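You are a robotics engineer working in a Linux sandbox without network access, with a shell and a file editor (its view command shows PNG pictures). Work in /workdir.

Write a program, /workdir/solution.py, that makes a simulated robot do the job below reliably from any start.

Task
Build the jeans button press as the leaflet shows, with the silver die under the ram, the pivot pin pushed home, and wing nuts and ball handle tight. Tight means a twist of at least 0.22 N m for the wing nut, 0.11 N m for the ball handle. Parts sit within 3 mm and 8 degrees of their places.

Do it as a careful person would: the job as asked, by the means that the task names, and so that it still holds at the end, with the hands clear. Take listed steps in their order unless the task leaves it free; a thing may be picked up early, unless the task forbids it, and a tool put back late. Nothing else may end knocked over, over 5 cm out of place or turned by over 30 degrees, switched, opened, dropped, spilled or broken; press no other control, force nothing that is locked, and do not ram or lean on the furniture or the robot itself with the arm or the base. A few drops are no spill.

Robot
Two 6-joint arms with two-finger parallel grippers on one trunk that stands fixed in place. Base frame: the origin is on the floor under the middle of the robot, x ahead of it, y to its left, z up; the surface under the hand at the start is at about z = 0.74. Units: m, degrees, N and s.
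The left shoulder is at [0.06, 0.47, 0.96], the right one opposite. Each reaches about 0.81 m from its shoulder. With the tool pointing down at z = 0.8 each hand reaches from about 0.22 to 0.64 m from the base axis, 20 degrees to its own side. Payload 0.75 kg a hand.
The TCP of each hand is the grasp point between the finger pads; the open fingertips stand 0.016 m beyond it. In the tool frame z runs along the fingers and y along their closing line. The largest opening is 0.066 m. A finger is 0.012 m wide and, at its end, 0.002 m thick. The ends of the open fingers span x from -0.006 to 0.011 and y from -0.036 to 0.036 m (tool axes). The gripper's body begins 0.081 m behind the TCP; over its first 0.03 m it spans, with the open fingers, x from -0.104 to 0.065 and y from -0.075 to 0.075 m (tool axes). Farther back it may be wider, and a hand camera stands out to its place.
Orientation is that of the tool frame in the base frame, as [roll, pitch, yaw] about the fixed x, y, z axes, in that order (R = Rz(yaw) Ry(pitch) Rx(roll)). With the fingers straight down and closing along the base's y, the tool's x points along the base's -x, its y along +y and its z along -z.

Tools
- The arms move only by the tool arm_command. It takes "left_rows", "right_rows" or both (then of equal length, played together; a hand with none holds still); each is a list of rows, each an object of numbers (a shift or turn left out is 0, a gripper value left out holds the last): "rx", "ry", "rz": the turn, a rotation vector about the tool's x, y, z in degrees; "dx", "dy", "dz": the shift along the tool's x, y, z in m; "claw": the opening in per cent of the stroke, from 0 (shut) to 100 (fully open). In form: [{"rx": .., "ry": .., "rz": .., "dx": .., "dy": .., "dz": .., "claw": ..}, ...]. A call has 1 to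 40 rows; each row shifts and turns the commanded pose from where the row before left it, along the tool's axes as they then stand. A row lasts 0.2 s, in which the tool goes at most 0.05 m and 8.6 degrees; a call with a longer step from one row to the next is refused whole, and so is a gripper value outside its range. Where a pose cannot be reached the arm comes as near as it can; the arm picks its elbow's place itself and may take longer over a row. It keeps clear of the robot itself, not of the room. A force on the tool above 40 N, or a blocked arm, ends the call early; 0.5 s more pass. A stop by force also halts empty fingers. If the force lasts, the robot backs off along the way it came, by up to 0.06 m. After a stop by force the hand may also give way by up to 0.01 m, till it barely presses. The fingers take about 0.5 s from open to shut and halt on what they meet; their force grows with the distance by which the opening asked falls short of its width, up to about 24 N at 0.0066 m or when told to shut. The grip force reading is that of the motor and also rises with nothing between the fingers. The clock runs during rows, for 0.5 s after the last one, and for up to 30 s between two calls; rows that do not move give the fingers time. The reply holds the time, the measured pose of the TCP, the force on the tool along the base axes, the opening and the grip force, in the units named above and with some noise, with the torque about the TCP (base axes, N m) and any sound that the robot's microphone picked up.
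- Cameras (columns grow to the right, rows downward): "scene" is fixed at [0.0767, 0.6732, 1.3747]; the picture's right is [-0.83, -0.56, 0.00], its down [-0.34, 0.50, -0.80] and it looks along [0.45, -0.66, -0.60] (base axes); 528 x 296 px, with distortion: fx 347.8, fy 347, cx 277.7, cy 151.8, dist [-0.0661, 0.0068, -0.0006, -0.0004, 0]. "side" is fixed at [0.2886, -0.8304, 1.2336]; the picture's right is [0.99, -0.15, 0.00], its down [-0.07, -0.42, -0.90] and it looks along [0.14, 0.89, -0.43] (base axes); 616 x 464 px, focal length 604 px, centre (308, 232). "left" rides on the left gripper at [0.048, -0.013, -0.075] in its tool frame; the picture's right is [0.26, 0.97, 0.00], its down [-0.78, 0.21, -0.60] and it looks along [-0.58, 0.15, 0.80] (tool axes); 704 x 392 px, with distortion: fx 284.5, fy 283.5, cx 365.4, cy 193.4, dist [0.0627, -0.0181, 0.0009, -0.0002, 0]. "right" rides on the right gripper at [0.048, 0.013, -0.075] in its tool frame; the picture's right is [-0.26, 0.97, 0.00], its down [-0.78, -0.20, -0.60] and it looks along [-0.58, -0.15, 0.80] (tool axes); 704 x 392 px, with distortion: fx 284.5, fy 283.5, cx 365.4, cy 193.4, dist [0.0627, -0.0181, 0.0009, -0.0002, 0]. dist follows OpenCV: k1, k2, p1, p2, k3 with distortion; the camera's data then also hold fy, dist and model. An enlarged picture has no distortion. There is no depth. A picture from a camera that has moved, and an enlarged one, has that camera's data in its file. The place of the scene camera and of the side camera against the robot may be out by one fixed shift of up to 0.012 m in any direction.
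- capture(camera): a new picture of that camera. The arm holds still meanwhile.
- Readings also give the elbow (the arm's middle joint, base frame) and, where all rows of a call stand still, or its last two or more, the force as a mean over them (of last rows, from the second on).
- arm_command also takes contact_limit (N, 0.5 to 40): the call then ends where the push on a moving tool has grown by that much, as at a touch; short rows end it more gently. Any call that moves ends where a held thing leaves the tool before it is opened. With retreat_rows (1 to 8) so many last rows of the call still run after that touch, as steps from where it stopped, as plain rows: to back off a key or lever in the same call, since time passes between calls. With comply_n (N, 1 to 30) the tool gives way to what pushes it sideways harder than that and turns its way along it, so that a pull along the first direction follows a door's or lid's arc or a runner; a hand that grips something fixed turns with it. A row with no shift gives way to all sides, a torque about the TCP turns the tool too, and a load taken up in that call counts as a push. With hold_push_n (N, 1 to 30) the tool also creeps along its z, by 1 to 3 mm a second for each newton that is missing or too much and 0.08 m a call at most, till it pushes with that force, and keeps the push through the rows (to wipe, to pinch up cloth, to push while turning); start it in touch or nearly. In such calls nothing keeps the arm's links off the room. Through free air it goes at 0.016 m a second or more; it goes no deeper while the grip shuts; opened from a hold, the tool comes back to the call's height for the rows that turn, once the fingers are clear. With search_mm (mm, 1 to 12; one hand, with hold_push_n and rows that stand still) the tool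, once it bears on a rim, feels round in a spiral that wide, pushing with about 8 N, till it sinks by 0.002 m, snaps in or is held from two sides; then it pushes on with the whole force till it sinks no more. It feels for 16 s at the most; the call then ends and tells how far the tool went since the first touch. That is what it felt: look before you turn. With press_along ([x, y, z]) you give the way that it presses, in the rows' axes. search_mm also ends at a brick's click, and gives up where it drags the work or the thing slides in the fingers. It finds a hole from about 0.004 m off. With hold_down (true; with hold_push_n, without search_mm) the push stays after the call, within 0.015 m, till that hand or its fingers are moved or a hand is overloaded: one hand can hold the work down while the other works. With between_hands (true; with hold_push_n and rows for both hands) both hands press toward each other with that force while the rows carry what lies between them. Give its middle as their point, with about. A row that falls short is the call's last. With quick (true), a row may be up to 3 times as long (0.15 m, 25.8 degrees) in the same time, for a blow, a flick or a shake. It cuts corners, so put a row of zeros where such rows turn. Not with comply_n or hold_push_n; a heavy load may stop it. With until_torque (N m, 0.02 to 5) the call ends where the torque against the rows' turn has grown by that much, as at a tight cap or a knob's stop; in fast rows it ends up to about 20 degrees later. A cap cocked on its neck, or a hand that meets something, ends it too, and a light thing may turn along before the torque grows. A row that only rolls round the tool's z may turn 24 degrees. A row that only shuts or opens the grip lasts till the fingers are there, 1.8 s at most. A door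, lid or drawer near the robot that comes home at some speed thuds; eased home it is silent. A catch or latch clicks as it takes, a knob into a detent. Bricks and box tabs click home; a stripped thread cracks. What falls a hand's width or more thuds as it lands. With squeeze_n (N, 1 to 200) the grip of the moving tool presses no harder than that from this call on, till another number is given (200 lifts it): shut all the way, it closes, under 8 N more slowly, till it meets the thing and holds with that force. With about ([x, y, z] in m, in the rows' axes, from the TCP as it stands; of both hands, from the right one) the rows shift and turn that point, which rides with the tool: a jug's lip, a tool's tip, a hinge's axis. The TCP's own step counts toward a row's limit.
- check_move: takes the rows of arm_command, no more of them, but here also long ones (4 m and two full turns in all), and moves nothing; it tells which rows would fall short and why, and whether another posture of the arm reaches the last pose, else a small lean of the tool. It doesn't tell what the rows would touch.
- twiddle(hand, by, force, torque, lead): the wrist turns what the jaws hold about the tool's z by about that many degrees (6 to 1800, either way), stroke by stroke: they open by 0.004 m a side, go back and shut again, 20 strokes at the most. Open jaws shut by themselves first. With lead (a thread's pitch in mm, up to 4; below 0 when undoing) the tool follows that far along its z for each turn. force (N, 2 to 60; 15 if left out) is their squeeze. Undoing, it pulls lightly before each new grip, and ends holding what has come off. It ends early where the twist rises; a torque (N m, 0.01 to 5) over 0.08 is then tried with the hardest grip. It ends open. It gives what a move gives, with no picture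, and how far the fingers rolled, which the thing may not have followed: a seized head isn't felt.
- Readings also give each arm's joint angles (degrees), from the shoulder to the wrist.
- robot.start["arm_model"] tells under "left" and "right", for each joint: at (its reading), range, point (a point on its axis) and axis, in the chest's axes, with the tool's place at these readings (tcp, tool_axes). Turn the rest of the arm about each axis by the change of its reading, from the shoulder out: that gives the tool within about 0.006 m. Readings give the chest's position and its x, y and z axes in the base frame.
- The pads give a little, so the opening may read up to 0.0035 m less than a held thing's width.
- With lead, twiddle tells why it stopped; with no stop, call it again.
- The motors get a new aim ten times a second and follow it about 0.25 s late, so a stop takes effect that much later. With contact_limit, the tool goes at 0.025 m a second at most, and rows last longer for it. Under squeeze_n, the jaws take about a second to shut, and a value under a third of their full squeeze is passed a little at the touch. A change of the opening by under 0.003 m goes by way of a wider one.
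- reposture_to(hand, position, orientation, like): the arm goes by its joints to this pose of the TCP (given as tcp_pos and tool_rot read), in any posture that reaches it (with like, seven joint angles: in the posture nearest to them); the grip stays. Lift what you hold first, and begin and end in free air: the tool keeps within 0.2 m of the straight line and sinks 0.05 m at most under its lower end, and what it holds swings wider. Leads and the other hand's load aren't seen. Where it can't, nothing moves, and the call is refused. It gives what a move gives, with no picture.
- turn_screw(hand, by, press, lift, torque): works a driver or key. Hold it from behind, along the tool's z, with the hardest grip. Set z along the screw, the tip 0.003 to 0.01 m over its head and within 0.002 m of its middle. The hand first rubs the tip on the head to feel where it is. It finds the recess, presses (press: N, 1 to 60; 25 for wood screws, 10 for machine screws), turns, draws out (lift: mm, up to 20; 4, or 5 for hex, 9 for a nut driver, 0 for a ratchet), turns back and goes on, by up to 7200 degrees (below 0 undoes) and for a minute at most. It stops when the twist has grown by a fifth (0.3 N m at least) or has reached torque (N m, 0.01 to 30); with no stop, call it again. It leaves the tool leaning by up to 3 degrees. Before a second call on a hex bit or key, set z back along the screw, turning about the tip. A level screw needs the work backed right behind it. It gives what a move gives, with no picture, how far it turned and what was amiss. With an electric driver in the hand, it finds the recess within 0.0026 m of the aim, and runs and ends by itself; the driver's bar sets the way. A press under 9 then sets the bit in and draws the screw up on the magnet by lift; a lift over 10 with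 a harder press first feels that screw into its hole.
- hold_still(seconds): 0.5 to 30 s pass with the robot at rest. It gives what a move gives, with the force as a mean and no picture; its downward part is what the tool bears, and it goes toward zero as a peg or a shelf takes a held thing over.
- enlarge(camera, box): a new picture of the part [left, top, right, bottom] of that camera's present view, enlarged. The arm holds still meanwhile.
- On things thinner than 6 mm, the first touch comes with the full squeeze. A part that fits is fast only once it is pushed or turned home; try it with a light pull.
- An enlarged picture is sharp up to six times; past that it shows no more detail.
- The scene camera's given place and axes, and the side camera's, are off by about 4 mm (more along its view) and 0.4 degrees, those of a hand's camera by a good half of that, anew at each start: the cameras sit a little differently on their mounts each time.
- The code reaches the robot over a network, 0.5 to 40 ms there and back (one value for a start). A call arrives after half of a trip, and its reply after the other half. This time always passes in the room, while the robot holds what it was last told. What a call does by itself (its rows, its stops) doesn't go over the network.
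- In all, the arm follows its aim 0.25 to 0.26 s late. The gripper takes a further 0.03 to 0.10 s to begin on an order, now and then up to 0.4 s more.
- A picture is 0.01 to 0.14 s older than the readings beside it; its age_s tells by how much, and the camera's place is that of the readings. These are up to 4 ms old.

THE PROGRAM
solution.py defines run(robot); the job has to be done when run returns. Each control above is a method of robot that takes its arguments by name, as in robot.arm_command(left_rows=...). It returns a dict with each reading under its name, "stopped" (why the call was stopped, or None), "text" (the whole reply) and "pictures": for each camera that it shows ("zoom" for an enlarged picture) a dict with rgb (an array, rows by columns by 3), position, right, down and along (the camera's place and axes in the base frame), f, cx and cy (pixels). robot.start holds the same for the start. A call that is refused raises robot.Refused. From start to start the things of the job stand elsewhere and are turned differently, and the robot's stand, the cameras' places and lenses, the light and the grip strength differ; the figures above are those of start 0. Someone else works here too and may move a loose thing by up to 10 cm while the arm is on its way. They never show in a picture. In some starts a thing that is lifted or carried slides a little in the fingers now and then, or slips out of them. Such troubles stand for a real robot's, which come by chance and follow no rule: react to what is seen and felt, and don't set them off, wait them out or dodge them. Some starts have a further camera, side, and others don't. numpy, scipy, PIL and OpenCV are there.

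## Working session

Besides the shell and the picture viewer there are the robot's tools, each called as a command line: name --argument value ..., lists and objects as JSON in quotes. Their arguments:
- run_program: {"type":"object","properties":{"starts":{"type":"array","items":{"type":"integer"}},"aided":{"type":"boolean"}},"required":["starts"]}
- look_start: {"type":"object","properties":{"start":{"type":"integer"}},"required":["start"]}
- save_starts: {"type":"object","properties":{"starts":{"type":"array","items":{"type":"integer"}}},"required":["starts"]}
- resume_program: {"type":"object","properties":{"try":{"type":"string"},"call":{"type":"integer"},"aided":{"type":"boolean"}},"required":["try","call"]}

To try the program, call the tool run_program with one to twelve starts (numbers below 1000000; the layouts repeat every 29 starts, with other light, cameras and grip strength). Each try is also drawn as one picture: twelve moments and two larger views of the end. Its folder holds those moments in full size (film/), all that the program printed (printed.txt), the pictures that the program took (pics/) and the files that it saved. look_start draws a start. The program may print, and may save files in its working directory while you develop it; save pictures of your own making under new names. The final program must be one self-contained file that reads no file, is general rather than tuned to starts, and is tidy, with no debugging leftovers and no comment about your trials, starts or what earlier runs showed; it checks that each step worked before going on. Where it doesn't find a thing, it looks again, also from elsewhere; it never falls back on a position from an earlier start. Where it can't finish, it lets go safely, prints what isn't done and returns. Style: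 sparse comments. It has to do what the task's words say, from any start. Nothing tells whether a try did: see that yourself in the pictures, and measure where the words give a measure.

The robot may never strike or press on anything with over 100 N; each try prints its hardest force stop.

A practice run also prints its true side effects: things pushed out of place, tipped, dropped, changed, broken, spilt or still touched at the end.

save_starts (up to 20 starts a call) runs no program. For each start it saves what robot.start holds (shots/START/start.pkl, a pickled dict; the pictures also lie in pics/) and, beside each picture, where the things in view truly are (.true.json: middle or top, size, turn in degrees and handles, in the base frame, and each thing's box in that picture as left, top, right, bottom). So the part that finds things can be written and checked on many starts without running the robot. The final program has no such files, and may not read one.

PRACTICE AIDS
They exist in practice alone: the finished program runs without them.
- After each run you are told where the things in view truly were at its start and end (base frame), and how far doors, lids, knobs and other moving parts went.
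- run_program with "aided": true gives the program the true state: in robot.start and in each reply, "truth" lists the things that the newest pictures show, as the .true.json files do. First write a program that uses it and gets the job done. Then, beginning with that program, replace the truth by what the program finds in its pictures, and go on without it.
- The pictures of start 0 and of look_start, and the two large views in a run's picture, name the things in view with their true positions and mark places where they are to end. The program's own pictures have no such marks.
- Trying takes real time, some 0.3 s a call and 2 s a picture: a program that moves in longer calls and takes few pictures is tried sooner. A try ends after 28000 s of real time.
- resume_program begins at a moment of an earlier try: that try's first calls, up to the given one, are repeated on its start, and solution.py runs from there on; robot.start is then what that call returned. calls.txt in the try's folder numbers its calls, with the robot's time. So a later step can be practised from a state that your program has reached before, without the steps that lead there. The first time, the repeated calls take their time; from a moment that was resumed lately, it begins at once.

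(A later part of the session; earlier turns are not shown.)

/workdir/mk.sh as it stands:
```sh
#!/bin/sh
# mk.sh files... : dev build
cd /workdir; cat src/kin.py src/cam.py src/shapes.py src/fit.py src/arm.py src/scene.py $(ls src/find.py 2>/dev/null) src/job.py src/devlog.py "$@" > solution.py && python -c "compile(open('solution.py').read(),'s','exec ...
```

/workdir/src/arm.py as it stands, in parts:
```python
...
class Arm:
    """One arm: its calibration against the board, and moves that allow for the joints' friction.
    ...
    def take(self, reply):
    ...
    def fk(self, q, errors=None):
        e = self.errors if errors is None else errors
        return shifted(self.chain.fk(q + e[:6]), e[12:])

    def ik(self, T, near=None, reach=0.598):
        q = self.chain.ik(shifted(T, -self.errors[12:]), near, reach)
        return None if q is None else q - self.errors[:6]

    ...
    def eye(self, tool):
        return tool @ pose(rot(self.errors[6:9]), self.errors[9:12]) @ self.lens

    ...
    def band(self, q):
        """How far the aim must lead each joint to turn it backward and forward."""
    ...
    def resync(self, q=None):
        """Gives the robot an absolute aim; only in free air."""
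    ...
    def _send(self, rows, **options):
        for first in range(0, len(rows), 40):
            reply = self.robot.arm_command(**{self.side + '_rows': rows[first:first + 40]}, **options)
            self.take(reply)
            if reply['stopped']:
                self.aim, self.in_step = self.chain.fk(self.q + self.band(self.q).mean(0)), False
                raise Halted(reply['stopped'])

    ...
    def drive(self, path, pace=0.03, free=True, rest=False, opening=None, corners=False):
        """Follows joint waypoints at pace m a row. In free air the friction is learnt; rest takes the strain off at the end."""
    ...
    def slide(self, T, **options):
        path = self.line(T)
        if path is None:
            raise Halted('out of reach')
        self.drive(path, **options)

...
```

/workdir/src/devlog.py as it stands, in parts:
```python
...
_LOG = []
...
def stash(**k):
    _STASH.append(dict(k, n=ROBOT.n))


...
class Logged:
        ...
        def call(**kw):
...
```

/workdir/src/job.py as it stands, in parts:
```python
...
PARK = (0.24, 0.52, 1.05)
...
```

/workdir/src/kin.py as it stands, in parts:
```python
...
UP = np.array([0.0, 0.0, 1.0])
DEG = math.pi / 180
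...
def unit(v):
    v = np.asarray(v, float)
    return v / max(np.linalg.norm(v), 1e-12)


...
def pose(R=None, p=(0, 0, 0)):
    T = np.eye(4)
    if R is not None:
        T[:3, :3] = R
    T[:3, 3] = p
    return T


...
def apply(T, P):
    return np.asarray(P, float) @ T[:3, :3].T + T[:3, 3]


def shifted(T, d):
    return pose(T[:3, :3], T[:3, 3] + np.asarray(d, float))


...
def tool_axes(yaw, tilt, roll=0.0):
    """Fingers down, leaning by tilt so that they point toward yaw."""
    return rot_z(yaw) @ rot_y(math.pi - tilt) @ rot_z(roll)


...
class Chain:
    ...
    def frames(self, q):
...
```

View /workdir/start0/pics/000_scene.png

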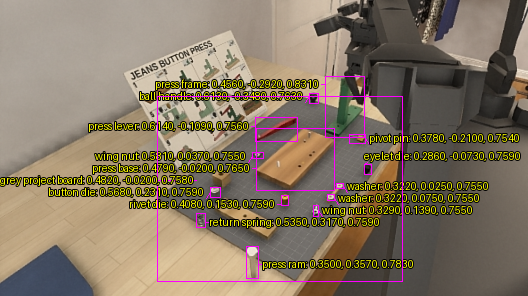

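View /workdir/start0/pics/000_side.png

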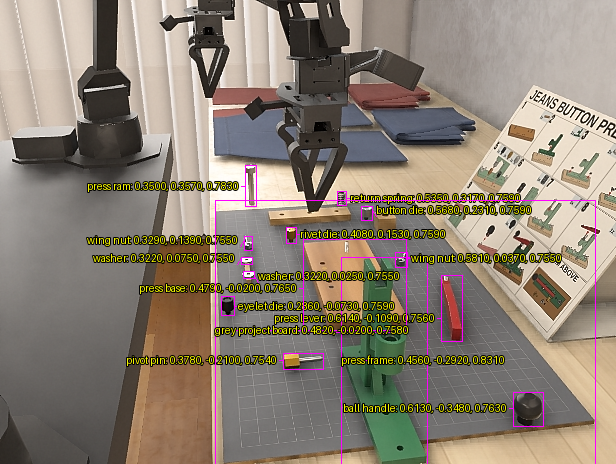

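```bash
cd /workdir && cat exp/e8.py && cat runs/012_start0/notes.txt | cut -c1-130 | sed -n 1,60p; cat runs/012_start0/calls.txt | head -8; cat runs/012_start0/printed.txt | head -30
```

```text
def main(robot):
    rng = np.random.default_rng(int(robot.start['left_tcp_pos'][0] * 1e4))
    arms = [Arm(robot, s) for s in ('left', 'right')]
    for arm in arms:
        arm.resync()
        arm.drive([arm.ik(pose(tool_axes(0.3 * arm.sign, 0), np.multiply(PARK, (1, arm.sign, 1))))])
    arm = arms[1]
    for p, yaw, tilt in (((0.50, -0.10, 0.98), 40, 30), ((0.34, -0.25, 0.96), 30, 10), ((0.54, 0.0, 0.97), 30, 45)):
        q0 = arm.ik(pose(tool_axes(yaw * DEG, tilt * DEG), p))
        arm.resync(q0)
        home = arm.aim
        for k in range(90):
            kind = rng.integers(6)
            if kind == 0: rows = [{}]
            else:
                size = rng.choice([0.0005, 0.002, 0.005, 0.012, 0.025])
                d = unit(rng.normal(size=3) - (arm.aim[:3, 3] - home[:3, 3]) / 0.03) * size
                goal = shifted(arm.aim, d); rows = []; start = arm.aim
                n = 1 if kind < 4 else 4
                for j in range(n):
                    T = between(start, goal, (j + 1) / n); step = inv(arm.aim) @ T
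                    rows.append(dict(zip(('dx', 'dy', 'dz'), step[:3, 3].tolist()))); arm.aim = T
                rows += [{}] * int(rng.integers(3))
            arm._send(rows)
            stash(aim=arm.aim, q=arm.q, qa=arm.chain.ik(arm.aim, arm.q), rows=rows, clock=robot.clock, F=robot.last['right_force'], M=robot.last['right_ft_torque'], raw=robot.last['right_joint angles'], told=arm.told)
t0.5     dq   0.12   0.09  -0.15  -0.13  -0.32   0.01  lag   0.07  -0.29  -0.86   0.30  -0.08  -0.28
t0.5     dq   0.02   0.12  -0.10   0.00  -0.01   0.01  lag   0.11  -0.41  -0.76   0.25  -0.07  -0.21
t0.5     dq   0.01   0.05  -0.11  -0.01   0.03   0.01  lag   0.15  -0.46  -0.66   0.22  -0.10  -0.14
t0.5     dq   0.03   0.01  -0.03   0.00  -0.04  -0.03  lag   0.18  -0.47  -0.63   0.18  -0.06  -0.03
t0.5     dq   0.20   0.02  -0.07  -0.08   0.03   0.12  lag   0.04  -0.48  -0.56   0.21  -0.09  -0.07
t0.5     dq   0.08  -0.00  -0.01  -0.11   0.00   0.17  lag   0.03  -0.48  -0.55   0.28  -0.09  -0.16
t0.5     dq   0.07   0.01   0.00  -0.01  -0.01   0.08  lag   0.02  -0.49  -0.55   0.25  -0.08  -0.16
t0.5     dq   0.10   0.02   0.00  -0.08   0.01   0.12  lag  -0.02  -0.50  -0.56   0.28  -0.09  -0.20
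t-0.5    dq   0.01   0.02  -0.01   0.00  -0.01   0.00  lag  -0.09  -0.52  -0.55   0.32  -0.09  -0.28
t-0.5    dq  -0.00   0.01   0.00   0.00  -0.00   0.00  lag  -0.15  -0.53  -0.55   0.37  -0.08  -0.36
t-0.5    dq  -0.01   0.02  -0.00   0.00  -0.01   0.04  lag  -0.21  -0.55  -0.55   0.41  -0.07  -0.48
t-0.5    dq  -0.01   0.01   0.00  -0.00  -0.01  -0.00  lag  -0.25  -0.56  -0.55   0.45  -0.06  -0.56
t-0.5    dq  -0.12   0.02   0.01   0.10  -0.01  -0.22  lag  -0.20  -0.58  -0.56   0.40  -0.05  -0.41
t-0.5    dq  -0.01   0.02  -0.04  -0.00   0.03  -0.00  lag  -0.25  -0.61  -0.52   0.44  -0.08  -0.49
t-0.5    dq  -0.01   0.01   0.00   0.00  -0.00   0.04  lag  -0.30  -0.62  -0.52   0.48  -0.07  -0.61
t-0.5    dq  -0.01   0.01  -0.00  -0.00   0.02  -0.00  lag  -0.35  -0.63  -0.52   0.53  -0.09  -0.68
t-0.5    dq  -0.12   0.00  -0.05   0.10  -0.01  -0.23  lag  -0.29  -0.63  -0.47   0.47  -0.08  -0.54
t-0.5    dq  -0.01   0.01  -0.01   0.01  -0.01  -0.01  lag  -0.34  -0.64  -0.46   0.50  -0.08  -0.61
t2       dq  -0.01   0.01  -0.01  -0.00  -0.01  -0.00  lag  -0.09  -0.65  -0.45   0.33  -0.07  -0.29
t2       dq   0.07   0.02  -0.01  -0.03  -0.01   0.09  lag   0.09  -0.67  -0.44   0.19  -0.06  -0.05
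t2       dq   0.19   0.02  -0.03  -0.18   0.03   0.29  lag   0.14  -0.68  -0.41   0.20  -0.09  -0.03
t2       dq   0.36   0.05  -0.03  -0.20  -0.03   0.46  lag   0.02  -0.72  -0.39   0.24  -0.06  -0.17
t-2      dq  -0.01   0.03  -0.02   0.01   0.00  -0.01  lag  -0.21  -0.75  -0.36   0.40  -0.06  -0.48
t-2      dq  -0.15  -0.02  -0.00   0.09   0.01  -0.20  lag  -0.30  -0.74  -0.35   0.47  -0.08  -0.61
t-2      dq  -0.35   0.01  -0.03   0.23  -0.01  -0.52  lag  -0.19  -0.75  -0.32   0.41  -0.07  -0.41
t-2      dq  -0.18   0.06  -0.05   0.15   0.01  -0.23  lag  -0.25  -0.81  -0.27   0.44  -0.07  -0.50
t25      dq   2.85  -0.02  -0.02  -2.00  -0.00   3.72  lag  -0.05  -0.68  -0.44   0.31   0.05  -0.25
t0       dq   0.01   0.01  -0.01   0.00  -0.01   0.00  lag  -0.06  -0.69  -0.43   0.31   0.06  -0.25
t0       dq   0.01   0.01  -0.05   0.00   0.05   0.00  lag  -0.07  -0.70  -0.38   0.31   0.01  -0.25
t0.5     dq   0.08  -0.02   0.04  -0.08   0.02   0.11  lag  -0.09  -0.68  -0.43   0.35  -0.01  -0.29
t0.5     dq   0.05   0.02  -0.03  -0.03   0.04   0.08  lag  -0.08  -0.70  -0.41   0.33  -0.04  -0.29
t-25     dq  -2.82   0.03  -0.01   1.96  -0.01  -3.70  lag  -0.31  -0.85  -0.21   0.50  -0.16  -0.56
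t0       dq  -0.01   0.01   0.02   0.00  -0.00   0.04  lag  -0.30  -0.86  -0.22   0.50  -0.16  -0.60
t-0.5    dq  -0.03   0.01   0.00   0.05  -0.01  -0.03  lag  -0.34  -0.87  -0.23   0.49  -0.16  -0.65
t10      dq   0.83   0.01   0.02  -0.58  -0.00   1.09  lag   0.06  -0.87  -0.26   0.22  -0.14  -0.16
t10      dq   1.14   0.00  -0.02  -0.84   0.01   1.47  lag   0.13  -0.81  -0.33   0.21  -0.09  -0.04
t-10     dq  -0.96  -0.00   0.01   0.74  -0.01  -1.26  lag  -0.13  -0.86  -0.26   0.32  -0.14  -0.37
t-10     dq  -1.24   0.00   0.02   0.80  -0.01  -1.64  lag  -0.11  -0.88  -0.26   0.37  -0.15  -0.32
t25/10   dq   2.75   0.01   0.02  -1.92   0.02   3.60  lag   0.19  -0.77  -0.47   0.16  -0.04   0.04
t-25/10  dq  -2.53   0.05  -0.06   1.79   0.00  -3.32  lag  -0.33  -0.94  -0.22   0.49  -0.17  -0.61
r0.5     dq  -0.09   0.04   0.02   0.05  -0.02  -0.15  lag  -0.23  -0.88  -0.40   0.44  -0.09  -0.45
r0.5     dq  -0.01   0.01  -0.01  -0.00  -0.01  -0.00  lag  -0.23  -0.78  -0.55   0.44  -0.02  -0.45
r0.5     dq   0.00  -0.01   0.03   0.00  -0.09   0.00  lag  -0.23  -0.67  -0.75   0.44   0.13  -0.45
r0.5     dq  -0.00   0.04  -0.11  -0.00   0.08  -0.00  lag  -0.22  -0.60  -0.80   0.44   0.11  -0.45
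r0.5     dq  -0.01  -0.03  -0.29   0.05   0.02  -0.02  lag  -0.21  -0.47  -0.67   0.39   0.15  -0.42
r0.5     dq  -0.01   0.06  -0.09  -0.00   0.02  -0.00  lag  -0.20  -0.43  -0.75   0.39   0.19  -0.42
r0.5     dq  -0.04   0.28  -0.38   0.01   0.13  -0.02  lag  -0.16  -0.60  -0.53   0.38   0.12  -0.40
r0.5     dq  -0.01   0.00  -0.03  -0.00  -0.02  -0.00  lag  -0.15  -0.50  -0.67   0.39   0.21  -0.39
r-0.5    dq  -0.01   0.05  -0.09  -0.00   0.07  -0.00  lag  -0.14  -0.65  -0.41   0.39   0.07  -0.39
r-0.5    dq  -0.00   0.02   0.01   0.00  -0.01   0.00  lag  -0.14  -0.77  -0.26   0.39   0.02  -0.39
r-0.5    dq  -0.01  -0.01   0.06   0.00   0.00   0.04  lag  -0.13  -0.87  -0.15   0.39  -0.04  -0.43
r-0.5    dq   0.01  -0.03   0.08   0.00   0.02   0.00  lag  -0.14  -0.94  -0.06   0.39  -0.13  -0.43
r-0.5    dq  -0.00  -0.00   0.05  -0.00  -0.00  -0.00  lag  -0.13  -1.05   0.06   0.39  -0.19  -0.43
r-0.5    dq  -0.01   0.02   0.01  -0.00  -0.01  -0.00  lag  -0.12  -1.17   0.21   0.39  -0.24  -0.43
r-0.5    dq   0.00   0.01   0.03   0.00   0.03   0.00  lag  -0.13  -1.28   0.35   0.39  -0.33  -0.43
r-0.5    dq  -0.01   0.02   0.43  -0.00  -0.12  -0.00  lag  -0.12  -1.40   0.08   0.39  -0.27  -0.43
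r-0.5    dq   0.00  -0.00   0.05   0.00   0.01   0.00  lag  -0.12  -1.50   0.20   0.39  -0.34  -0.43
r-0.5    dq   0.00  -0.05   0.19   0.00  -0.01   0.00  lag  -0.12  -1.55   0.17   0.39  -0.39  -0.43
r2       dq   0.01   0.01   0.01   0.00  -0.00   0.00  lag  -0.13  -1.14  -0.49   0.39  -0.15  -0.43
r2       dq  -0.01   0.04  -0.27  -0.01  -0.03  -0.05  lag  -0.13  -0.77  -0.88   0.39   0.12  -0.39
1 1.3 s reposture_to
2 5.4 s arm_command
3 6.1 s reposture_to
4 9.2 s arm_command
5 11.0 s reposture_to
6 12.3 s arm_command
7 13.6 s arm_command
8 14.9 s arm_command
clock: 11.0
left_tcp_pos: [0.2397, 0.5203, 1.0482]
left_tool_rot: [-180.0, 0.0, -162.4]
left_force: [2.0, -0.9, 1.5]
left_ft_torque: [0.01, 0.05, -0.01]
left_gripper_width: 0.066
left_gripper_force: 0.0
left_joint angles: [-15.7, -33.0, 0.0, 122.2, 0.0, 90.8, 1.9]
left_elbow: [-0.049, 0.4388, 1.2438]
right_tcp_pos: [0.4985, -0.1056, 0.9882]
right_tool_rot: [180.0, 30.5, -140.5]
right_force: [-2.8, -2.5, 0.2]
right_ft_torque: [-0.08, 0.1, -0.02]
right_gripper_width: 0.066
right_gripper_force: 0.1
right_joint angles: [39.8, 23.4, 0.0, 76.5, -0.3, 49.7, 0.4]
right_elbow: [0.1931, -0.359, 1.2121]
chest position: [0.0, 0.0001, 0.9599]
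chest axes: [[1.0, 0.0001, 0.0], [-0.0001, 1.0, 0.0], [0.0, 0.0, 1.0]]
```

```bash
cd /workdir && cat > exp/e10.py <<'EOF'


def main(robot):
    arms = [Arm(robot, s) for s in ('left', 'right')]
    for arm in arms:
        arm.resync()
        arm.drive([arm.ik(pose(tool_axes(0.3 * arm.sign, 0), np.multiply(PARK, (1, arm.sign, 1))))])
    arm = arms[1]
    qa = arm.ik(pose(tool_axes(40 * DEG, 30 * DEG), (0.50, -0.10, 0.98)))
    def aim(tag, q, wait=True):
        T = arm.chain.fk(q); before = arm.q; t0 = robot.clock
        like = np.insert(np.degrees(q) * [-arm.sign, 1, 1, -arm.sign, 1, -arm.sign], 2, 0)
        arm.take(robot.reposture_to(hand=arm.side, position=T[:3, 3].tolist(), like=like.tolist(), orientation=Rotation.from_matrix(T[:3, :3]).as_euler('xyz', degrees=True).tolist()))
        s = f'{tag:8s} {robot.clock - t0:.1f} dq ' + ' '.join(f'{x:5.2f}' for x in np.degrees(arm.q - before)) + ' lag ' + ' '.join(f'{x:5.2f}' for x in np.degrees(q - arm.q))
        if wait:
            arm.take(robot.hold_still(seconds=0.6))
            s += ' then ' + ' '.join(f'{x:5.2f}' for x in np.degrees(q - arm.q))
        _LOG.append(s)
    aim('go', qa)
    for j, steps in ((0, [.05] * 6 + [-.05] * 6 + [.3, .3, -.3, -.3, 3, -3]), (1, [.1] * 6 + [1, 1, -1, -1, -1, -1, -.1, -.1, -.1, 3, .1, .1]), (2, [.1] * 8 + [-.1] * 10 + [2, -2]), (4, [.1] * 3 + [-.1] * 3 + [2, -2]), (3, [.1] * 3 + [-.1] * 3 + [2, -2])):
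        for s in steps:
            qa = qa + np.eye(6)[j] * s * DEG
            aim(f'{j}:{s}', qa)
EOF
./mk.sh exp/e10.py
```

```text
(no output)
```

run_program --starts '[0]' --aided true

```text
start 0: the program ran to its end; ended at 143 s after 150 calls; force stops 0; side effects: none; picture: runs/013_start0/film.png
truly, at the start (base frame, m): press frame middle [0.456, -0.292, 0.831], turned 91.0 degrees; washer middle [0.322, 0.075, 0.755], turned -90.0 degrees; washer middle [0.322, 0.025, 0.755], turned -90.0 degrees; button die middle [0.568, 0.231, 0.759], turned 135.0 degrees; rivet die middle [0.408, 0.153, 0.759], turned 6.0 degrees; eyelet die middle [0.286, -0.073, 0.759], turned -98.0 degrees; return spring middle [0.535, 0.317, 0.759], turned 120.0 degrees; press ram middle [0.35, 0.357, 0.783], turned 77.0 degrees; press lever middle [0.614, -0.109, 0.756], turned -105.0 degrees; pivot pin middle [0.378, -0.21, 0.754], turned -90.0 degrees; wing nut middle [0.329, 0.139, 0.755], turned 107.0 degrees; wing nut middle [0.581, 0.037, 0.755], turned 42.0 degrees; ball handle middle [0.613, -0.348, 0.763], turned 122.0 degrees; press base middle [0.479, -0.02, 0.765], turned -90.0 degrees; grey project board middle [0.482, -0.02, 0.758], turned -90.0 degrees
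truly, at the end (base frame, m): press frame middle [0.456, -0.292, 0.831], turned 91.0 degrees; washer middle [0.322, 0.075, 0.755], turned -90.0 degrees; washer middle [0.322, 0.025, 0.755], turned -90.0 degrees; button die middle [0.568, 0.231, 0.759], turned 135.0 degrees; rivet die middle [0.408, 0.153, 0.759], turned 6.0 degrees; eyelet die middle [0.286, -0.073, 0.759], turned -98.0 degrees; return spring middle [0.535, 0.317, 0.759], turned 120.0 degrees; press ram middle [0.35, 0.357, 0.783], turned 77.0 degrees; press lever middle [0.614, -0.109, 0.756], turned -105.0 degrees; pivot pin middle [0.378, -0.21, 0.754], turned -90.0 degrees; wing nut middle [0.329, 0.139, 0.755], turned 107.0 degrees; wing nut middle [0.581, 0.037, 0.755], turned 42.0 degrees; ball handle middle [0.613, -0.348, 0.763], turned 122.0 degrees; press base middle [0.479, -0.02, 0.765], turned -90.0 degrees; grey project board middle [0.482, -0.02, 0.758], turned -90.0 degrees; button press leaflet middle [0.815, 0.003, 0.873], turned -91.0 degrees
```

```bash
cd /workdir && cat runs/013_start0/notes.txt | cut -c1-140
```

```text
go       1.9 dq 54.76 58.27 -45.81 -0.10 -40.17 -2.11 lag  0.10 -0.26 -0.96  0.06 -0.47 -0.30 then  0.09 -0.39 -0.71  0.06 -0.45 -0.31
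0:0.05   0.7 dq -0.00  0.02 -0.06  0.02  0.03 -0.29 lag  0.15 -0.40 -0.65  0.03 -0.48 -0.01 then  0.13 -0.42 -0.62  0.03 -0.43 -0.02
0:0.05   0.7 dq  0.01 -0.00 -0.01  0.00 -0.00  0.00 lag  0.17 -0.42 -0.61  0.03 -0.43 -0.02 then  0.18 -0.44 -0.57  0.03 -0.46 -0.02
0:0.05   0.7 dq  0.00  0.02 -0.02  0.00 -0.01  0.00 lag  0.23 -0.46 -0.55  0.03 -0.45 -0.02 then  0.22 -0.45 -0.55  0.03 -0.37 -0.02
0:0.05   0.7 dq  0.16  0.02 -0.02 -0.01 -0.01 -0.01 lag  0.11 -0.47 -0.52  0.04 -0.36 -0.01 then  0.10 -0.49 -0.48  0.03 -0.39 -0.01
0:0.05   0.7 dq  0.04  0.01 -0.02  0.01 -0.01  0.02 lag  0.11 -0.51 -0.47  0.03 -0.38 -0.03 then  0.11 -0.50 -0.48  0.06 -0.39 -0.04
0:0.05   0.7 dq  0.05  0.00 -0.01 -0.07 -0.00  0.00 lag  0.11 -0.50 -0.47  0.13 -0.38 -0.04 then  0.09 -0.52 -0.45  0.12 -0.37 -0.05
0:-0.05  0.7 dq  0.02  0.02 -0.04  0.00 -0.03  0.01 lag  0.03 -0.54 -0.41  0.12 -0.34 -0.05 then  0.02 -0.56 -0.37  0.12 -0.37 -0.01
0:-0.05  0.7 dq  0.00  0.02 -0.02  0.00 -0.01  0.00 lag -0.03 -0.58 -0.35  0.12 -0.36 -0.01 then -0.03 -0.60 -0.32  0.12 -0.35 -0.01
0:-0.05  0.7 dq  0.00 -0.01 -0.00 -0.00  0.00 -0.00 lag -0.08 -0.59 -0.32  0.12 -0.35 -0.01 then -0.08 -0.61 -0.31  0.13 -0.34 -0.01
0:-0.05  0.7 dq  0.01  0.01 -0.01  0.01 -0.01  0.04 lag -0.13 -0.61 -0.30  0.12 -0.33 -0.06 then -0.12 -0.63 -0.31  0.12 -0.32 -0.05
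0:-0.05  0.7 dq -0.01 -0.01  0.05 -0.00 -0.05 -0.00 lag -0.16 -0.62 -0.36  0.12 -0.27 -0.05 then -0.16 -0.64 -0.34  0.12 -0.28 -0.05
0:-0.05  0.7 dq -0.06  0.01  0.03  0.08 -0.00 -0.15 lag -0.15 -0.65 -0.37  0.04 -0.28  0.10 then -0.10 -0.65 -0.35  0.05 -0.27  0.07
0:0.3    0.7 dq  0.05  0.03 -0.03  0.01  0.03  0.02 lag  0.15 -0.68 -0.32  0.04 -0.30  0.06 then  0.11 -0.69 -0.29  0.07 -0.29 -0.02
0:0.3    0.8 dq  0.31  0.04 -0.03 -0.19  0.14  0.21 lag  0.09 -0.73 -0.26  0.26 -0.43 -0.23 then  0.09 -0.74 -0.23  0.24 -0.46 -0.13
0:-0.3   0.7 dq -0.10 -0.03 -0.02  0.42 -0.19 -0.19 lag -0.11 -0.71 -0.21 -0.18 -0.28  0.06 then -0.09 -0.72 -0.23 -0.23 -0.27  0.09
0:-0.3   0.7 dq -0.19  0.03  0.01 -0.09 -0.12 -0.01 lag -0.20 -0.75 -0.24 -0.14 -0.16  0.09 then -0.19 -0.77 -0.23 -0.14 -0.17  0.10
0:3      0.7 dq  2.71  0.01 -0.04 -0.31  0.29  0.30 lag  0.10 -0.77 -0.19  0.17 -0.46 -0.20 then  0.06 -0.79 -0.15  0.22 -0.46 -0.23
0:-3     0.8 dq -2.69 -0.00 -0.02  0.18 -0.20 -0.33 lag -0.25 -0.79 -0.13  0.04 -0.25  0.10 then -0.16 -0.79 -0.15  0.04 -0.25  0.09
1:0.1    0.7 dq  0.00  0.00  0.00  0.00  0.00  0.00 lag -0.16 -0.69 -0.15  0.04 -0.25  0.09 then -0.15 -0.70 -0.15  0.04 -0.25  0.06
1:0.1    0.7 dq -0.01  0.02 -0.00 -0.00  0.03 -0.00 lag -0.14 -0.62 -0.15  0.04 -0.27  0.06 then -0.13 -0.65 -0.13  0.04 -0.25  0.06
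1:0.1    0.7 dq -0.01  0.00  0.03 -0.00 -0.06 -0.00 lag -0.12 -0.56 -0.16  0.04 -0.19  0.07 then -0.12 -0.57 -0.20  0.05 -0.16  0.07
1:0.1    0.7 dq  0.00  0.01  0.02  0.00 -0.07  0.00 lag -0.12 -0.48 -0.21  0.05 -0.09  0.07 then -0.12 -0.50 -0.22  0.05 -0.08  0.07
1:0.1    0.7 dq -0.01  0.15  0.03 -0.00  0.23 -0.00 lag -0.11 -0.55 -0.26  0.05 -0.31  0.07 then -0.10 -0.58 -0.21  0.05 -0.36  0.07
1:0.1    0.7 dq -0.01  0.01 -0.01 -0.00 -0.01 -0.00 lag -0.10 -0.48 -0.20  0.05 -0.35  0.08 then -0.09 -0.49 -0.21  0.05 -0.35  0.08
1:1      0.8 dq  0.00  0.87 -0.02  0.00 -0.04  0.00 lag -0.09 -0.36 -0.19  0.05 -0.31  0.08 then -0.08 -0.41 -0.22  0.05 -0.34  0.08
1:1      0.7 dq -0.00  0.86  0.03 -0.00 -0.04 -0.00 lag -0.08 -0.27 -0.26  0.05 -0.30  0.08 then -0.07 -0.30 -0.27  0.04 -0.28  0.09
1:-1     0.7 dq -0.01  0.01 -0.04 -0.11  0.26  0.03 lag -0.06 -1.31 -0.23  0.15 -0.54  0.06 then -0.04 -1.34 -0.19 -0.26 -0.32  0.21
1:-1     0.7 dq  0.01 -0.04  0.02 -0.19  0.12  0.02 lag -0.05 -2.30 -0.21 -0.07 -0.44  0.19 then -0.05 -2.29 -0.14 -0.07 -0.49  0.19
1:-1     0.7 dq -0.01 -0.67  0.00  0.15 -0.22 -0.01 lag -0.04 -2.62 -0.15 -0.22 -0.27  0.20 then -0.01 -2.50 -0.20 -0.28 -0.19  0.28
1:-1     0.7 dq -0.01 -0.74 -0.02 -0.09  0.20  0.03 lag -0.00 -2.76 -0.18 -0.19 -0.39  0.25 then -0.01 -2.53 -0.19 -0.06 -0.23  0.20
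1:-0.1   0.7 dq  0.00 -0.02  0.01 -0.04  0.01  0.01 lag -0.01 -2.61 -0.20 -0.03 -0.24  0.19 then -0.00 -2.58 -0.22 -0.03 -0.24  0.19
1:-0.1   0.7 dq  0.00 -0.04  0.03  0.00  0.03  0.00 lag -0.01 -2.64 -0.24 -0.03 -0.26  0.19 then -0.00 -2.59 -0.20 -0.03 -0.35  0.19
1:-0.1   0.7 dq -0.01 -0.01 -0.04 -0.00  0.01 -0.00 lag  0.01 -2.68 -0.16 -0.03 -0.36  0.20 then -0.01 -2.67 -0.15 -0.03 -0.35  0.19
1:3      0.8 dq  0.03  0.74  0.03 -0.05 -0.06  0.03 lag -0.04 -0.41 -0.17  0.02 -0.28  0.16 then -0.01 -0.51 -0.14  0.03 -0.28  0.17
1:0.1    0.7 dq -0.00  0.01  0.00  0.00 -0.00  0.00 lag -0.01 -0.42 -0.15  0.03 -0.27  0.17 then -0.01 -0.44 -0.15  0.03 -0.26  0.17
1:0.1    0.7 dq -0.01 -0.00  0.06 -0.00 -0.10 -0.00 lag -0.01 -0.33 -0.21  0.03 -0.16  0.17 then -0.02 -0.36 -0.22  0.02 -0.17  0.17
2:0.1    0.7 dq  0.00 -0.02  0.22  0.00 -0.19  0.00 lag -0.03 -0.34 -0.34  0.02  0.02  0.16 then -0.03 -0.36 -0.38  0.02  0.03  0.17
2:0.1    0.7 dq -0.01  0.03 -0.00 -0.00  0.12 -0.00 lag -0.02 -0.39 -0.27  0.03 -0.09  0.17 then -0.02 -0.41 -0.28  0.03 -0.08  0.17
2:0.1    0.7 dq -0.00  0.01  0.00  0.00 -0.00  0.00 lag -0.02 -0.41 -0.18  0.03 -0.08  0.17 then -0.00 -0.45 -0.17  0.03 -0.10  0.17
2:0.1    0.7 dq -0.00 -0.01  0.06 -0.00 -0.04 -0.00 lag -0.00 -0.44 -0.14  0.03 -0.06  0.17 then -0.03 -0.48 -0.14  0.02 -0.09  0.16
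2:0.1    0.7 dq -0.00  0.01  0.07 -0.00 -0.05 -0.00 lag -0.03 -0.49 -0.11  0.02 -0.05  0.17 then -0.01 -0.47 -0.20  0.03 -0.00  0.17
2:0.1    0.7 dq -0.00 -0.01  0.03 -0.00  0.10 -0.00 lag -0.01 -0.46 -0.13  0.03 -0.10  0.17 then -0.01 -0.51 -0.11  0.03 -0.14  0.17
2:0.1    0.7 dq -0.01  0.01  0.02 -0.00 -0.00 -0.00 lag -0.00 -0.52 -0.03  0.03 -0.13  0.18 then -0.00 -0.54 -0.04  0.03 -0.16  0.18
2:0.1    0.7 dq  0.01  0.07  0.24  0.00 -0.12  0.01 lag -0.02 -0.61 -0.18  0.03 -0.04  0.17 then -0.01 -0.63 -0.22  0.03 -0.03  0.17
2:-0.1   0.7 dq -0.01 -0.04  0.06 -0.00  0.07 -0.00 lag -0.00 -0.59 -0.38  0.03 -0.09  0.17 then -0.01 -0.59 -0.38  0.04 -0.09  0.22
2:-0.1   0.7 dq -0.00  0.01  0.00  0.00 -0.00  0.00 lag -0.01 -0.60 -0.48  0.04 -0.09  0.22 then -0.01 -0.61 -0.49  0.04 -0.08  0.22
2:-0.1   0.7 dq  0.00  0.01 -0.02  0.00  0.10  0.00 lag -0.01 -0.62 -0.57  0.03 -0.18  0.21 then -0.01 -0.62 -0.55  0.04 -0.14  0.22
2:-0.1   0.7 dq -0.00  0.02 -0.07 -0.00  0.23 -0.00 lag -0.00 -0.64 -0.58  0.04 -0.37  0.22 then  0.00 -0.64 -0.54  0.04 -0.36  0.22
2:-0.1   0.6 dq -0.01  0.05 -0.22  0.31  0.09 -0.06 lag  0.01 -0.69 -0.42 -0.28 -0.45  0.28 then  0.04 -0.70 -0.40 -0.41 -0.44  0.35
2:-0.1   0.7 dq -0.01  0.01 -0.01 -0.00 -0.01 -0.00 lag  0.05 -0.71 -0.49 -0.41 -0.43  0.35 then  0.05 -0.70 -0.48 -0.41 -0.38  0.35
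2:-0.1   0.7 dq -0.00  0.00 -0.03 -0.04 -0.00 -0.03 lag  0.05 -0.70 -0.55 -0.36 -0.38  0.38 then  0.05 -0.74 -0.43 -0.36 -0.46  0.38
2:-0.1   0.7 dq  0.00 -0.00 -0.03  0.00 -0.04  0.00 lag  0.05 -0.74 -0.50 -0.36 -0.42  0.38 then  0.05 -0.76 -0.43 -0.36 -0.45  0.38
2:-0.1   0.7 dq  0.02 -0.03  0.02 -0.09  0.02  0.04 lag  0.03 -0.73 -0.54 -0.27 -0.47  0.34 then  0.04 -0.74 -0.49 -0.27 -0.46  0.35
2:-0.1   0.7 dq  0.00  0.01 -0.04  0.00  0.01  0.00 lag  0.03 -0.75 -0.55 -0.27 -0.47  0.34 then  0.04 -0.78 -0.43 -0.27 -0.46  0.35
2:2      0.7 dq -0.01  0.03  1.56 -0.00 -0.28 -0.00 lag  0.05 -0.81  0.02 -0.27 -0.18  0.35 then  0.05 -0.80 -0.07 -0.27 -0.15  0.35
2:-2     0.8 dq  0.00 -0.00 -1.14 -0.31 -0.00  0.06 lag  0.05 -0.80 -0.93  0.04 -0.15  0.29 then  0.03 -0.80 -0.78  0.09 -0.19  0.26
4:0.1    0.7 dq  0.01  0.01 -0.04  0.00 -0.01  0.00 lag  0.02 -0.81 -0.75  0.09 -0.08  0.26 then -0.00 -0.81 -0.73  0.14 -0.04  0.23
4:0.1    0.7 dq  0.00  0.02 -0.06  0.00  0.03  0.00 lag -0.00 -0.83 -0.67  0.14  0.03  0.23 then -0.01 -0.82 -0.68  0.14  0.02  0.27
4:0.1    0.7 dq  0.00  0.00  0.00  0.00  0.00  0.00 lag -0.01 -0.82 -0.68  0.14  0.12  0.27 then -0.02 -0.83 -0.67  0.14  0.13  0.27
4:-0.1   0.7 dq  0.00  0.00  0.00  0.00  0.00  0.00 lag -0.02 -0.83 -0.67  0.14  0.03  0.27 then -0.03 -0.83 -0.66  0.14  0.03  0.27
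4:-0.1   0.7 dq  0.00  0.00  0.00  0.00  0.00  0.00 lag -0.03 -0.83 -0.66  0.14 -0.07  0.27 then -0.03 -0.83 -0.69  0.14  0.03  0.27
4:-0.1   0.7 dq  0.00  0.00  0.00  0.00  0.00  0.00 lag -0.03 -0.83 -0.69  0.14 -0.07  0.27 then -0.03 -0.83 -0.68  0.14 -0.07  0.26
4:2      0.7 dq -0.01  0.05 -0.18  0.19  1.98  0.02 lag -0.02 -0.88 -0.50 -0.05 -0.05  0.24 then -0.02 -0.88 -0.49 -0.05 -0.05  0.29
4:-2     0.8 dq -0.03 -0.02 -0.05  0.19 -1.08  0.02 lag  0.01 -0.86 -0.44 -0.24 -0.97  0.27 then -0.02 -0.89 -0.42  0.01 -0.25  0.27
3:0.1    0.7 dq  0.01  0.01 -0.01  0.00 -0.01  0.00 lag -0.03 -0.90 -0.41  0.11 -0.25  0.27 then -0.02 -0.91 -0.40  0.11 -0.24  0.27
3:0.1    0.7 dq  0.01  0.01 -0.01 -0.00 -0.01  0.38 lag -0.03 -0.91 -0.39  0.21 -0.23 -0.11 then -0.03 -0.92 -0.38  0.21 -0.23 -0.12
3:0.1    0.7 dq -0.00 -0.01  0.03 -0.00 -0.05  0.00 lag -0.03 -0.91 -0.42  0.31 -0.18 -0.12 then -0.04 -0.92 -0.40  0.31 -0.17 -0.12
3:-0.1   0.7 dq  0.00 -0.01 -0.00 -0.00  0.00 -0.00 lag -0.04 -0.92 -0.39  0.21 -0.17 -0.12 then -0.04 -0.91 -0.40  0.21 -0.13 -0.12
3:-0.1   0.7 dq -0.00  0.02 -0.03  0.00  0.03  0.00 lag -0.04 -0.94 -0.37  0.11 -0.16 -0.12 then -0.04 -0.94 -0.40  0.11 -0.17 -0.12
3:-0.1   0.7 dq -0.00 -0.01 -0.01 -0.09  0.00  0.03 lag -0.04 -0.93 -0.39  0.10 -0.17 -0.15 then -0.04 -0.95 -0.37  0.10 -0.16 -0.15
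3:2      0.8 dq -0.02  0.01 -0.03  1.73  0.08 -0.03 lag -0.02 -0.96 -0.34  0.37 -0.24 -0.11 then -0.04 -0.95 -0.33  0.14 -0.24 -0.14
3:-2     0.7 dq -0.00 -0.01  0.02 -1.39  0.04 -0.23 lag -0.04 -0.94 -0.34 -0.47 -0.28  0.09 then -0.04 -0.94 -0.32  0.04 -0.28  0.06
[150] cpu 1.08 clock 143
```

```bash
cd /workdir
cat > exp/e11.py <<'EOF'


def step_P(arm, d, point, st):
    qa = arm.chain.ik(arm.aim, arm.q, 0.606)
    T, axes, points = arm.chain.frames(arm.q)
    J = np.cross(axes, apply(T, point) - points).T
    W = -np.linalg.solve(axes[3:].T, axes[:3].T)
    lag = (qa - arm.q)[:3]
    lo, hi = np.minimum(st['band'][0], lag) - lag, np.maximum(st['band'][1], lag) - lag
    best = None
    wt = np.diag([1, 1, 0.5])
    for mode in itertools.product((-1, 0, 1), repeat=3):
        m = np.array(mode); on = np.abs(m); edge = np.where(m > 0, hi, lo) * on
        A = wt @ (J[:, :3] * on + J[:, 3:] @ W)
        x = np.linalg.solve(A.T @ A + 0.03 ** 2 * np.eye(3), A.T @ wt @ (d + J[:, :3] @ edge))
        got = J[:, :3] @ (np.maximum(x - hi, 0) + np.minimum(x - lo, 0)) + J[:, 3:] @ W @ x
        c = np.sum((wt @ (got - d)) ** 2) + 0.03 ** 2 * x @ x
        if best is None or c < best[0]: best = c, x, got
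    x = best[1]
    new = arm.chain.frames(np.r_[qa[:3] + x, qa[3:]])[2][3] - arm.chain.frames(qa)[2][3]
    before = arm.q
    arm._send([dict(zip(('dx', 'dy', 'dz'), (new @ arm.aim[:3, :3]).tolist())), {}]); arm.aim = shifted(arm.aim, new)
    lag = qa[:3] + x - arm.q[:3]
    for j in range(3):
        dq = arm.q[j] - before[j]
        if abs(dq) > 0.08 * DEG and dq * x[j] > 0: st['band'][int(dq > 0), j] += 0.4 * (lag[j] - st['band'][int(dq > 0), j])
    return best[2], x


def main(robot):
    rng = np.random.default_rng(int(robot.start['left_tcp_pos'][0] * 1e4))
    arms = [Arm(robot, s) for s in ('left', 'right')]
    for arm in arms:
        arm.resync()
        arm.drive([arm.ik(pose(tool_axes(0.3 * arm.sign, 0), np.multiply(PARK, (1, arm.sign, 1))))])
    arm = arms[1]; point = np.array([0, 0, .02])
    arm.resync(arm.ik(pose(tool_axes(30 * DEG, 20 * DEG), (0.35, -0.25, 1.0))))
    for p, yaw, tilt in (((0.50, -0.10, 0.96), 40, 30), ((0.34, -0.25, 0.96), 30, 10), ((0.52, 0.0, 0.96), 10, 45)):
        T0 = pose(tool_axes(yaw * DEG, tilt * DEG), p)
        for k in range(8):
            T = shifted(T0, rng.normal(size=3) * 0.003); goal = apply(T, point)
            arm.drive([arm.ik(shifted(T, UP * 0.025))]); arm.slide(shifted(T, UP * 0.006), pace=0.008)
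            st = dict(band=arm.band(arm.q)[:, :3].copy())
            ctl = 'PR'[k % 2]; trace = [apply(arm.tool, point) - goal]; want = []
            for n in range(14):
                e = apply(arm.tool, point) - goal; lat = np.linalg.norm(e[:2])
                if e[2] < -0.003: break
                dz = -0.0015 if lat < 0.0005 else -0.0008 if e[2] > 0.003 else -0.0002
                d = np.r_[-e[:2], dz]
                if ctl == 'P': step_P(arm, d, point, st)
                else: arm.drive([arm.ik(shifted(T, UP * (e[2] + dz)), arm.q)])
                trace.append(apply(arm.tool, point) - goal); want.append(dz)
            r = unit((goal - arm.chain.shoulder) * (1, 1, 0)); B = np.array([r, np.cross(UP, r), UP])
            stash(ctl=ctl, p=p, trace=np.array(trace) @ B.T, want=want)
EOF
./mk.sh exp/e11.py
```

```text
(no output)
```

run_program --starts '[0,2]' --aided true

```text
start 0: the program ran to its end; ended at 314 s after 274 calls; force stops 0; side effects: none; picture: runs/014_start0/film.png
truly, at the start (base frame, m): press frame middle [0.456, -0.292, 0.831], turned 91.0 degrees; washer middle [0.322, 0.075, 0.755], turned -90.0 degrees; washer middle [0.322, 0.025, 0.755], turned -90.0 degrees; button die middle [0.568, 0.231, 0.759], turned 135.0 degrees; rivet die middle [0.408, 0.153, 0.759], turned 6.0 degrees; eyelet die middle [0.286, -0.073, 0.759], turned -98.0 degrees; return spring middle [0.535, 0.317, 0.759], turned 120.0 degrees; press ram middle [0.35, 0.357, 0.783], turned 77.0 degrees; press lever middle [0.614, -0.109, 0.756], turned -105.0 degrees; pivot pin middle [0.378, -0.21, 0.754], turned -90.0 degrees; wing nut middle [0.329, 0.139, 0.755], turned 107.0 degrees; wing nut middle [0.581, 0.037, 0.755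], turned 42.0 degrees; ball handle middle [0.613, -0.348, 0.763], turned 122.0 degrees; press base middle [0.479, -0.02, 0.765], turned -90.0 degrees; grey project board middle [0.482, -0.02, 0.758], turned -90.0 degrees
truly, at the end (base frame, m): press frame middle [0.456, -0.292, 0.831], turned 91.0 degrees; washer middle [0.322, 0.075, 0.755], turned -90.0 degrees; washer middle [0.322, 0.025, 0.755], turned -90.0 degrees; button die middle [0.568, 0.231, 0.759], turned 135.0 degrees; rivet die middle [0.408, 0.153, 0.759], turned 6.0 degrees; eyelet die middle [0.286, -0.073, 0.759], turned -98.0 degrees; return spring middle [0.535, 0.317, 0.759], turned 120.0 degrees; press ram middle [0.35, 0.357, 0.783], turned 77.0 degrees; press lever middle [0.614, -0.109, 0.756], turned -105.0 degrees; pivot pin middle [0.378, -0.21, 0.754], turned -90.0 degrees; wing nut middle [0.329, 0.139, 0.755], turned 107.0 degrees; wing nut middle [0.581, 0.037, 0.755], turned 42.0 degrees; ball handle middle [0.613, -0.348, 0.763], turned 122.0 degrees; press base middle [0.479, -0.02, 0.765], turned -90.0 degrees; grey project board middle [0.482, -0.02, 0.758], turned -90.0 degrees; button press leaflet middle [0.815, 0.003, 0.873], turned -91.0 degrees

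start 2: the program ran to its end; ended at 337 s after 297 calls; force stops 0; side effects: none; picture: runs/014_start2/film.png
truly, at the start (base frame, m): press frame middle [0.593, -0.29, 0.831], turned 164.0 degrees; washer middle [0.322, 0.125, 0.755], turned -90.0 degrees; washer middle [0.322, 0.075, 0.755], turned -90.0 degrees; button die middle [0.504, 0.226, 0.759], turned 164.0 degrees; rivet die middle [0.329, 0.285, 0.759], turned -59.0 degrees; eyelet die middle [0.278, 0.059, 0.759], turned 173.0 degrees; return spring middle [0.565, 0.152, 0.759], turned -71.0 degrees; press ram middle [0.57, -0.096, 0.789], turned 41.0 degrees; press lever middle [0.384, 0.028, 0.756], turned -90.0 degrees; pivot pin middle [0.378, -0.16, 0.754], turned -90.0 degrees; wing nut middle [0.351, 0.209, 0.755], turned 70.0 degrees; wing nut middle [0.306, -0.248, 0.755], turned 68.0 degrees; ball handle middle [0.317, -0.303, 0.763], turned -42.0 degrees; press base middle [0.479, 0.03, 0.765], turned -90.0 degrees; grey project board middle [0.482, 0.03, 0.758], turned -90.0 degrees
truly, at the end (base frame, m): press frame middle [0.593, -0.29, 0.831], turned 164.0 degrees; washer middle [0.322, 0.125, 0.755], turned -90.0 degrees; washer middle [0.322, 0.075, 0.755], turned -90.0 degrees; button die middle [0.504, 0.226, 0.759], turned 164.0 degrees; rivet die middle [0.329, 0.285, 0.759], turned -59.0 degrees; eyelet die middle [0.278, 0.059, 0.759], turned 173.0 degrees; return spring middle [0.565, 0.152, 0.759], turned -71.0 degrees; press ram middle [0.57, -0.096, 0.789], turned 41.0 degrees; press lever middle [0.384, 0.028, 0.756], turned -90.0 degrees; pivot pin middle [0.378, -0.16, 0.754], turned -90.0 degrees; wing nut middle [0.351, 0.209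, 0.755], turned 70.0 degrees; wing nut middle [0.306, -0.248, 0.755], turned 68.0 degrees; ball handle middle [0.317, -0.303, 0.763], turned -42.0 degrees; press base middle [0.479, 0.03, 0.765], turned -90.0 degrees; grey project board middle [0.482, 0.03, 0.758], turned -90.0 degrees; button press leaflet middle [0.813, 0.014, 0.873], turned -92.0 degrees
```

```bash
cd /workdir && cat > k1.py <<'EOF'
import pickle,sys,glob,numpy as np
S=[s for f in sorted(glob.glob(f'runs/{sys.argv[1]}_*/stash.pkl')) for s in pickle.load(open(f,'rb'))]
for ctl in sorted({s['ctl'] for s in S}):
  for p in sorted({s['p'] for s in S}):
    A=[s for s in S if s['ctl']==ctl and s['p']==p]
    t=[s['trace']*1e3 for s in A]
    rest=np.vstack([x[2:] for x in t])
    cross=[]
    for x in t:
        k=np.nonzero(x[:,2]<0)[0]
        if len(k): k=k[0]; f=x[k-1,2]/(x[k-1,2]-x[k,2]); cross.append(np.linalg.norm((x[k-1]+(x[k]-x[k-1])*f)[:2]))
    print(ctl,p,'calls',[len(x)-1 for x in t],'rms r,t',np.sqrt((rest[:,:2]**2).mean(0)).round(2),'at rim',np.round(cross,1))
    for x in t[:1]: print('    ',' '.join('(%.1f %.1f %.1f)'%tuple(r) for r in x))
    print('     first', np.array([x[0] for x in t]).mean(0).round(1), np.array([x[0] for x in t]).std(0).round(1))
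EOF
python k1.py 014; tail -3 runs/014_start0/notes.txt
```

```text
P (0.34, -0.25, 0.96) calls [6, 8, 8, 8, 10, 12, 8, 14] rms r,t [0.54 0.64] at rim [1.1 0.3 0.2 0.7 0.3 0.2 0.6 0.7]
     (1.0 -1.1 6.0) (0.3 0.3 5.2) (-1.7 -1.5 1.6) (-1.2 -0.2 0.7) (-1.0 0.0 -0.9) (-0.9 0.1 -1.6) (-0.4 0.1 -3.3)
     first [-0.2 -0.1  6.4] [0.8 0.9 0.6]
P (0.5, -0.1, 0.96) calls [5, 8, 10, 5, 14, 11, 6, 11] rms r,t [0.61 0.78] at rim [1.8 1.2 0.5 1.  0.1 0.5 0.3 0.5]
     (-0.9 -4.3 6.8) (-0.9 -2.2 4.0) (0.4 0.3 2.9) (0.3 0.4 2.5) (-1.1 -3.4 -2.1) (-0.5 0.3 -3.7)
     first [-0.3 -1.1  7.3] [0.9 1.5 1.3]
P (0.52, 0.0, 0.96) calls [7, 8, 4, 7, 7, 9, 12, 14] rms r,t [0.41 0.62] at rim [0.3 0.2 0.2 1.5 0.8 0.3 1.  0.2]
     (-0.5 1.5 4.3) (-0.3 -0.2 3.5) (0.2 0.1 2.2) (0.1 0.1 1.7) (-0.2 -0.4 -0.4) (0.1 -0.2 -2.7) (0.2 -0.1 -2.8) (0.0 0.0 -5.3)
     first [-0.2 -0.   6.9] [0.3 0.8 1.5]
R (0.34, -0.25, 0.96) calls [9, 14, 14, 8, 14, 10, 10, 11] rms r,t [0.58 0.45] at rim [0.7 0.4 0.3 0.3 0.9 0.6 1.4]
     (-1.7 0.4 5.3) (-0.7 0.3 3.3) (-0.3 0.7 3.0) (-0.4 0.7 2.8) (-0.5 0.7 2.4) (-0.1 0.3 1.8) (0.2 0.8 0.0) (-0.8 -0.9 -0.8) (0.3 -0.2 -1.4) (0.6 -0.5 -3.4)
     first [-0.3  0.4  6.1] [0.9 0.5 0.5]
R (0.5, -0.1, 0.96) calls [14, 12, 14, 12, 8, 6, 8, 6] rms r,t [0.59 0.69] at rim [0.2 1.2 0.9 0.1 0.5 0.3 0.4 0.8]
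     (-0.8 -0.5 6.2) (0.1 -0.3 3.5) (-0.6 -0.7 4.7) (-0.5 -0.8 3.0) (0.1 -0.4 2.1) (-0.0 0.2 0.0) (0.1 -0.2 -2.0) (0.2 -1.1 -1.7) (0.2 1.4 -0.2) (0.2 -1.8 -0.3) (0.3 0.4 0.0) (0.2 -1.8 0.3) (1.0 -0.9 -0.5) (0.8 1.2 -0.4) (0.4 -1.3 -0.6)
     first [0.2 0.  6.6] [0.6 0.6 0.6]
R (0.52, 0.0, 0.96) calls [11, 13, 7, 9, 9, 14, 6, 14] rms r,t [0.63 0.57] at rim [1.  0.6 1.1 2.7 0.5 0.2 0.1 0.1]
     (1.0 0.2 4.8) (0.4 -0.2 2.9) (-1.1 -0.5 0.1) (-0.3 0.6 -0.8) (1.7 1.7 -0.9) (1.0 0.4 -2.0) (0.9 0.5 0.2) (0.4 -0.5 1.1) (-0.2 -0.4 2.0) (-1.5 0.2 -2.3) (0.0 0.5 -2.9) (-0.9 0.3 -7.3)
     first [0.1 0.2 6.1] [1.  0.9 1.7]
[274] cpu 2.06 clock 314
```

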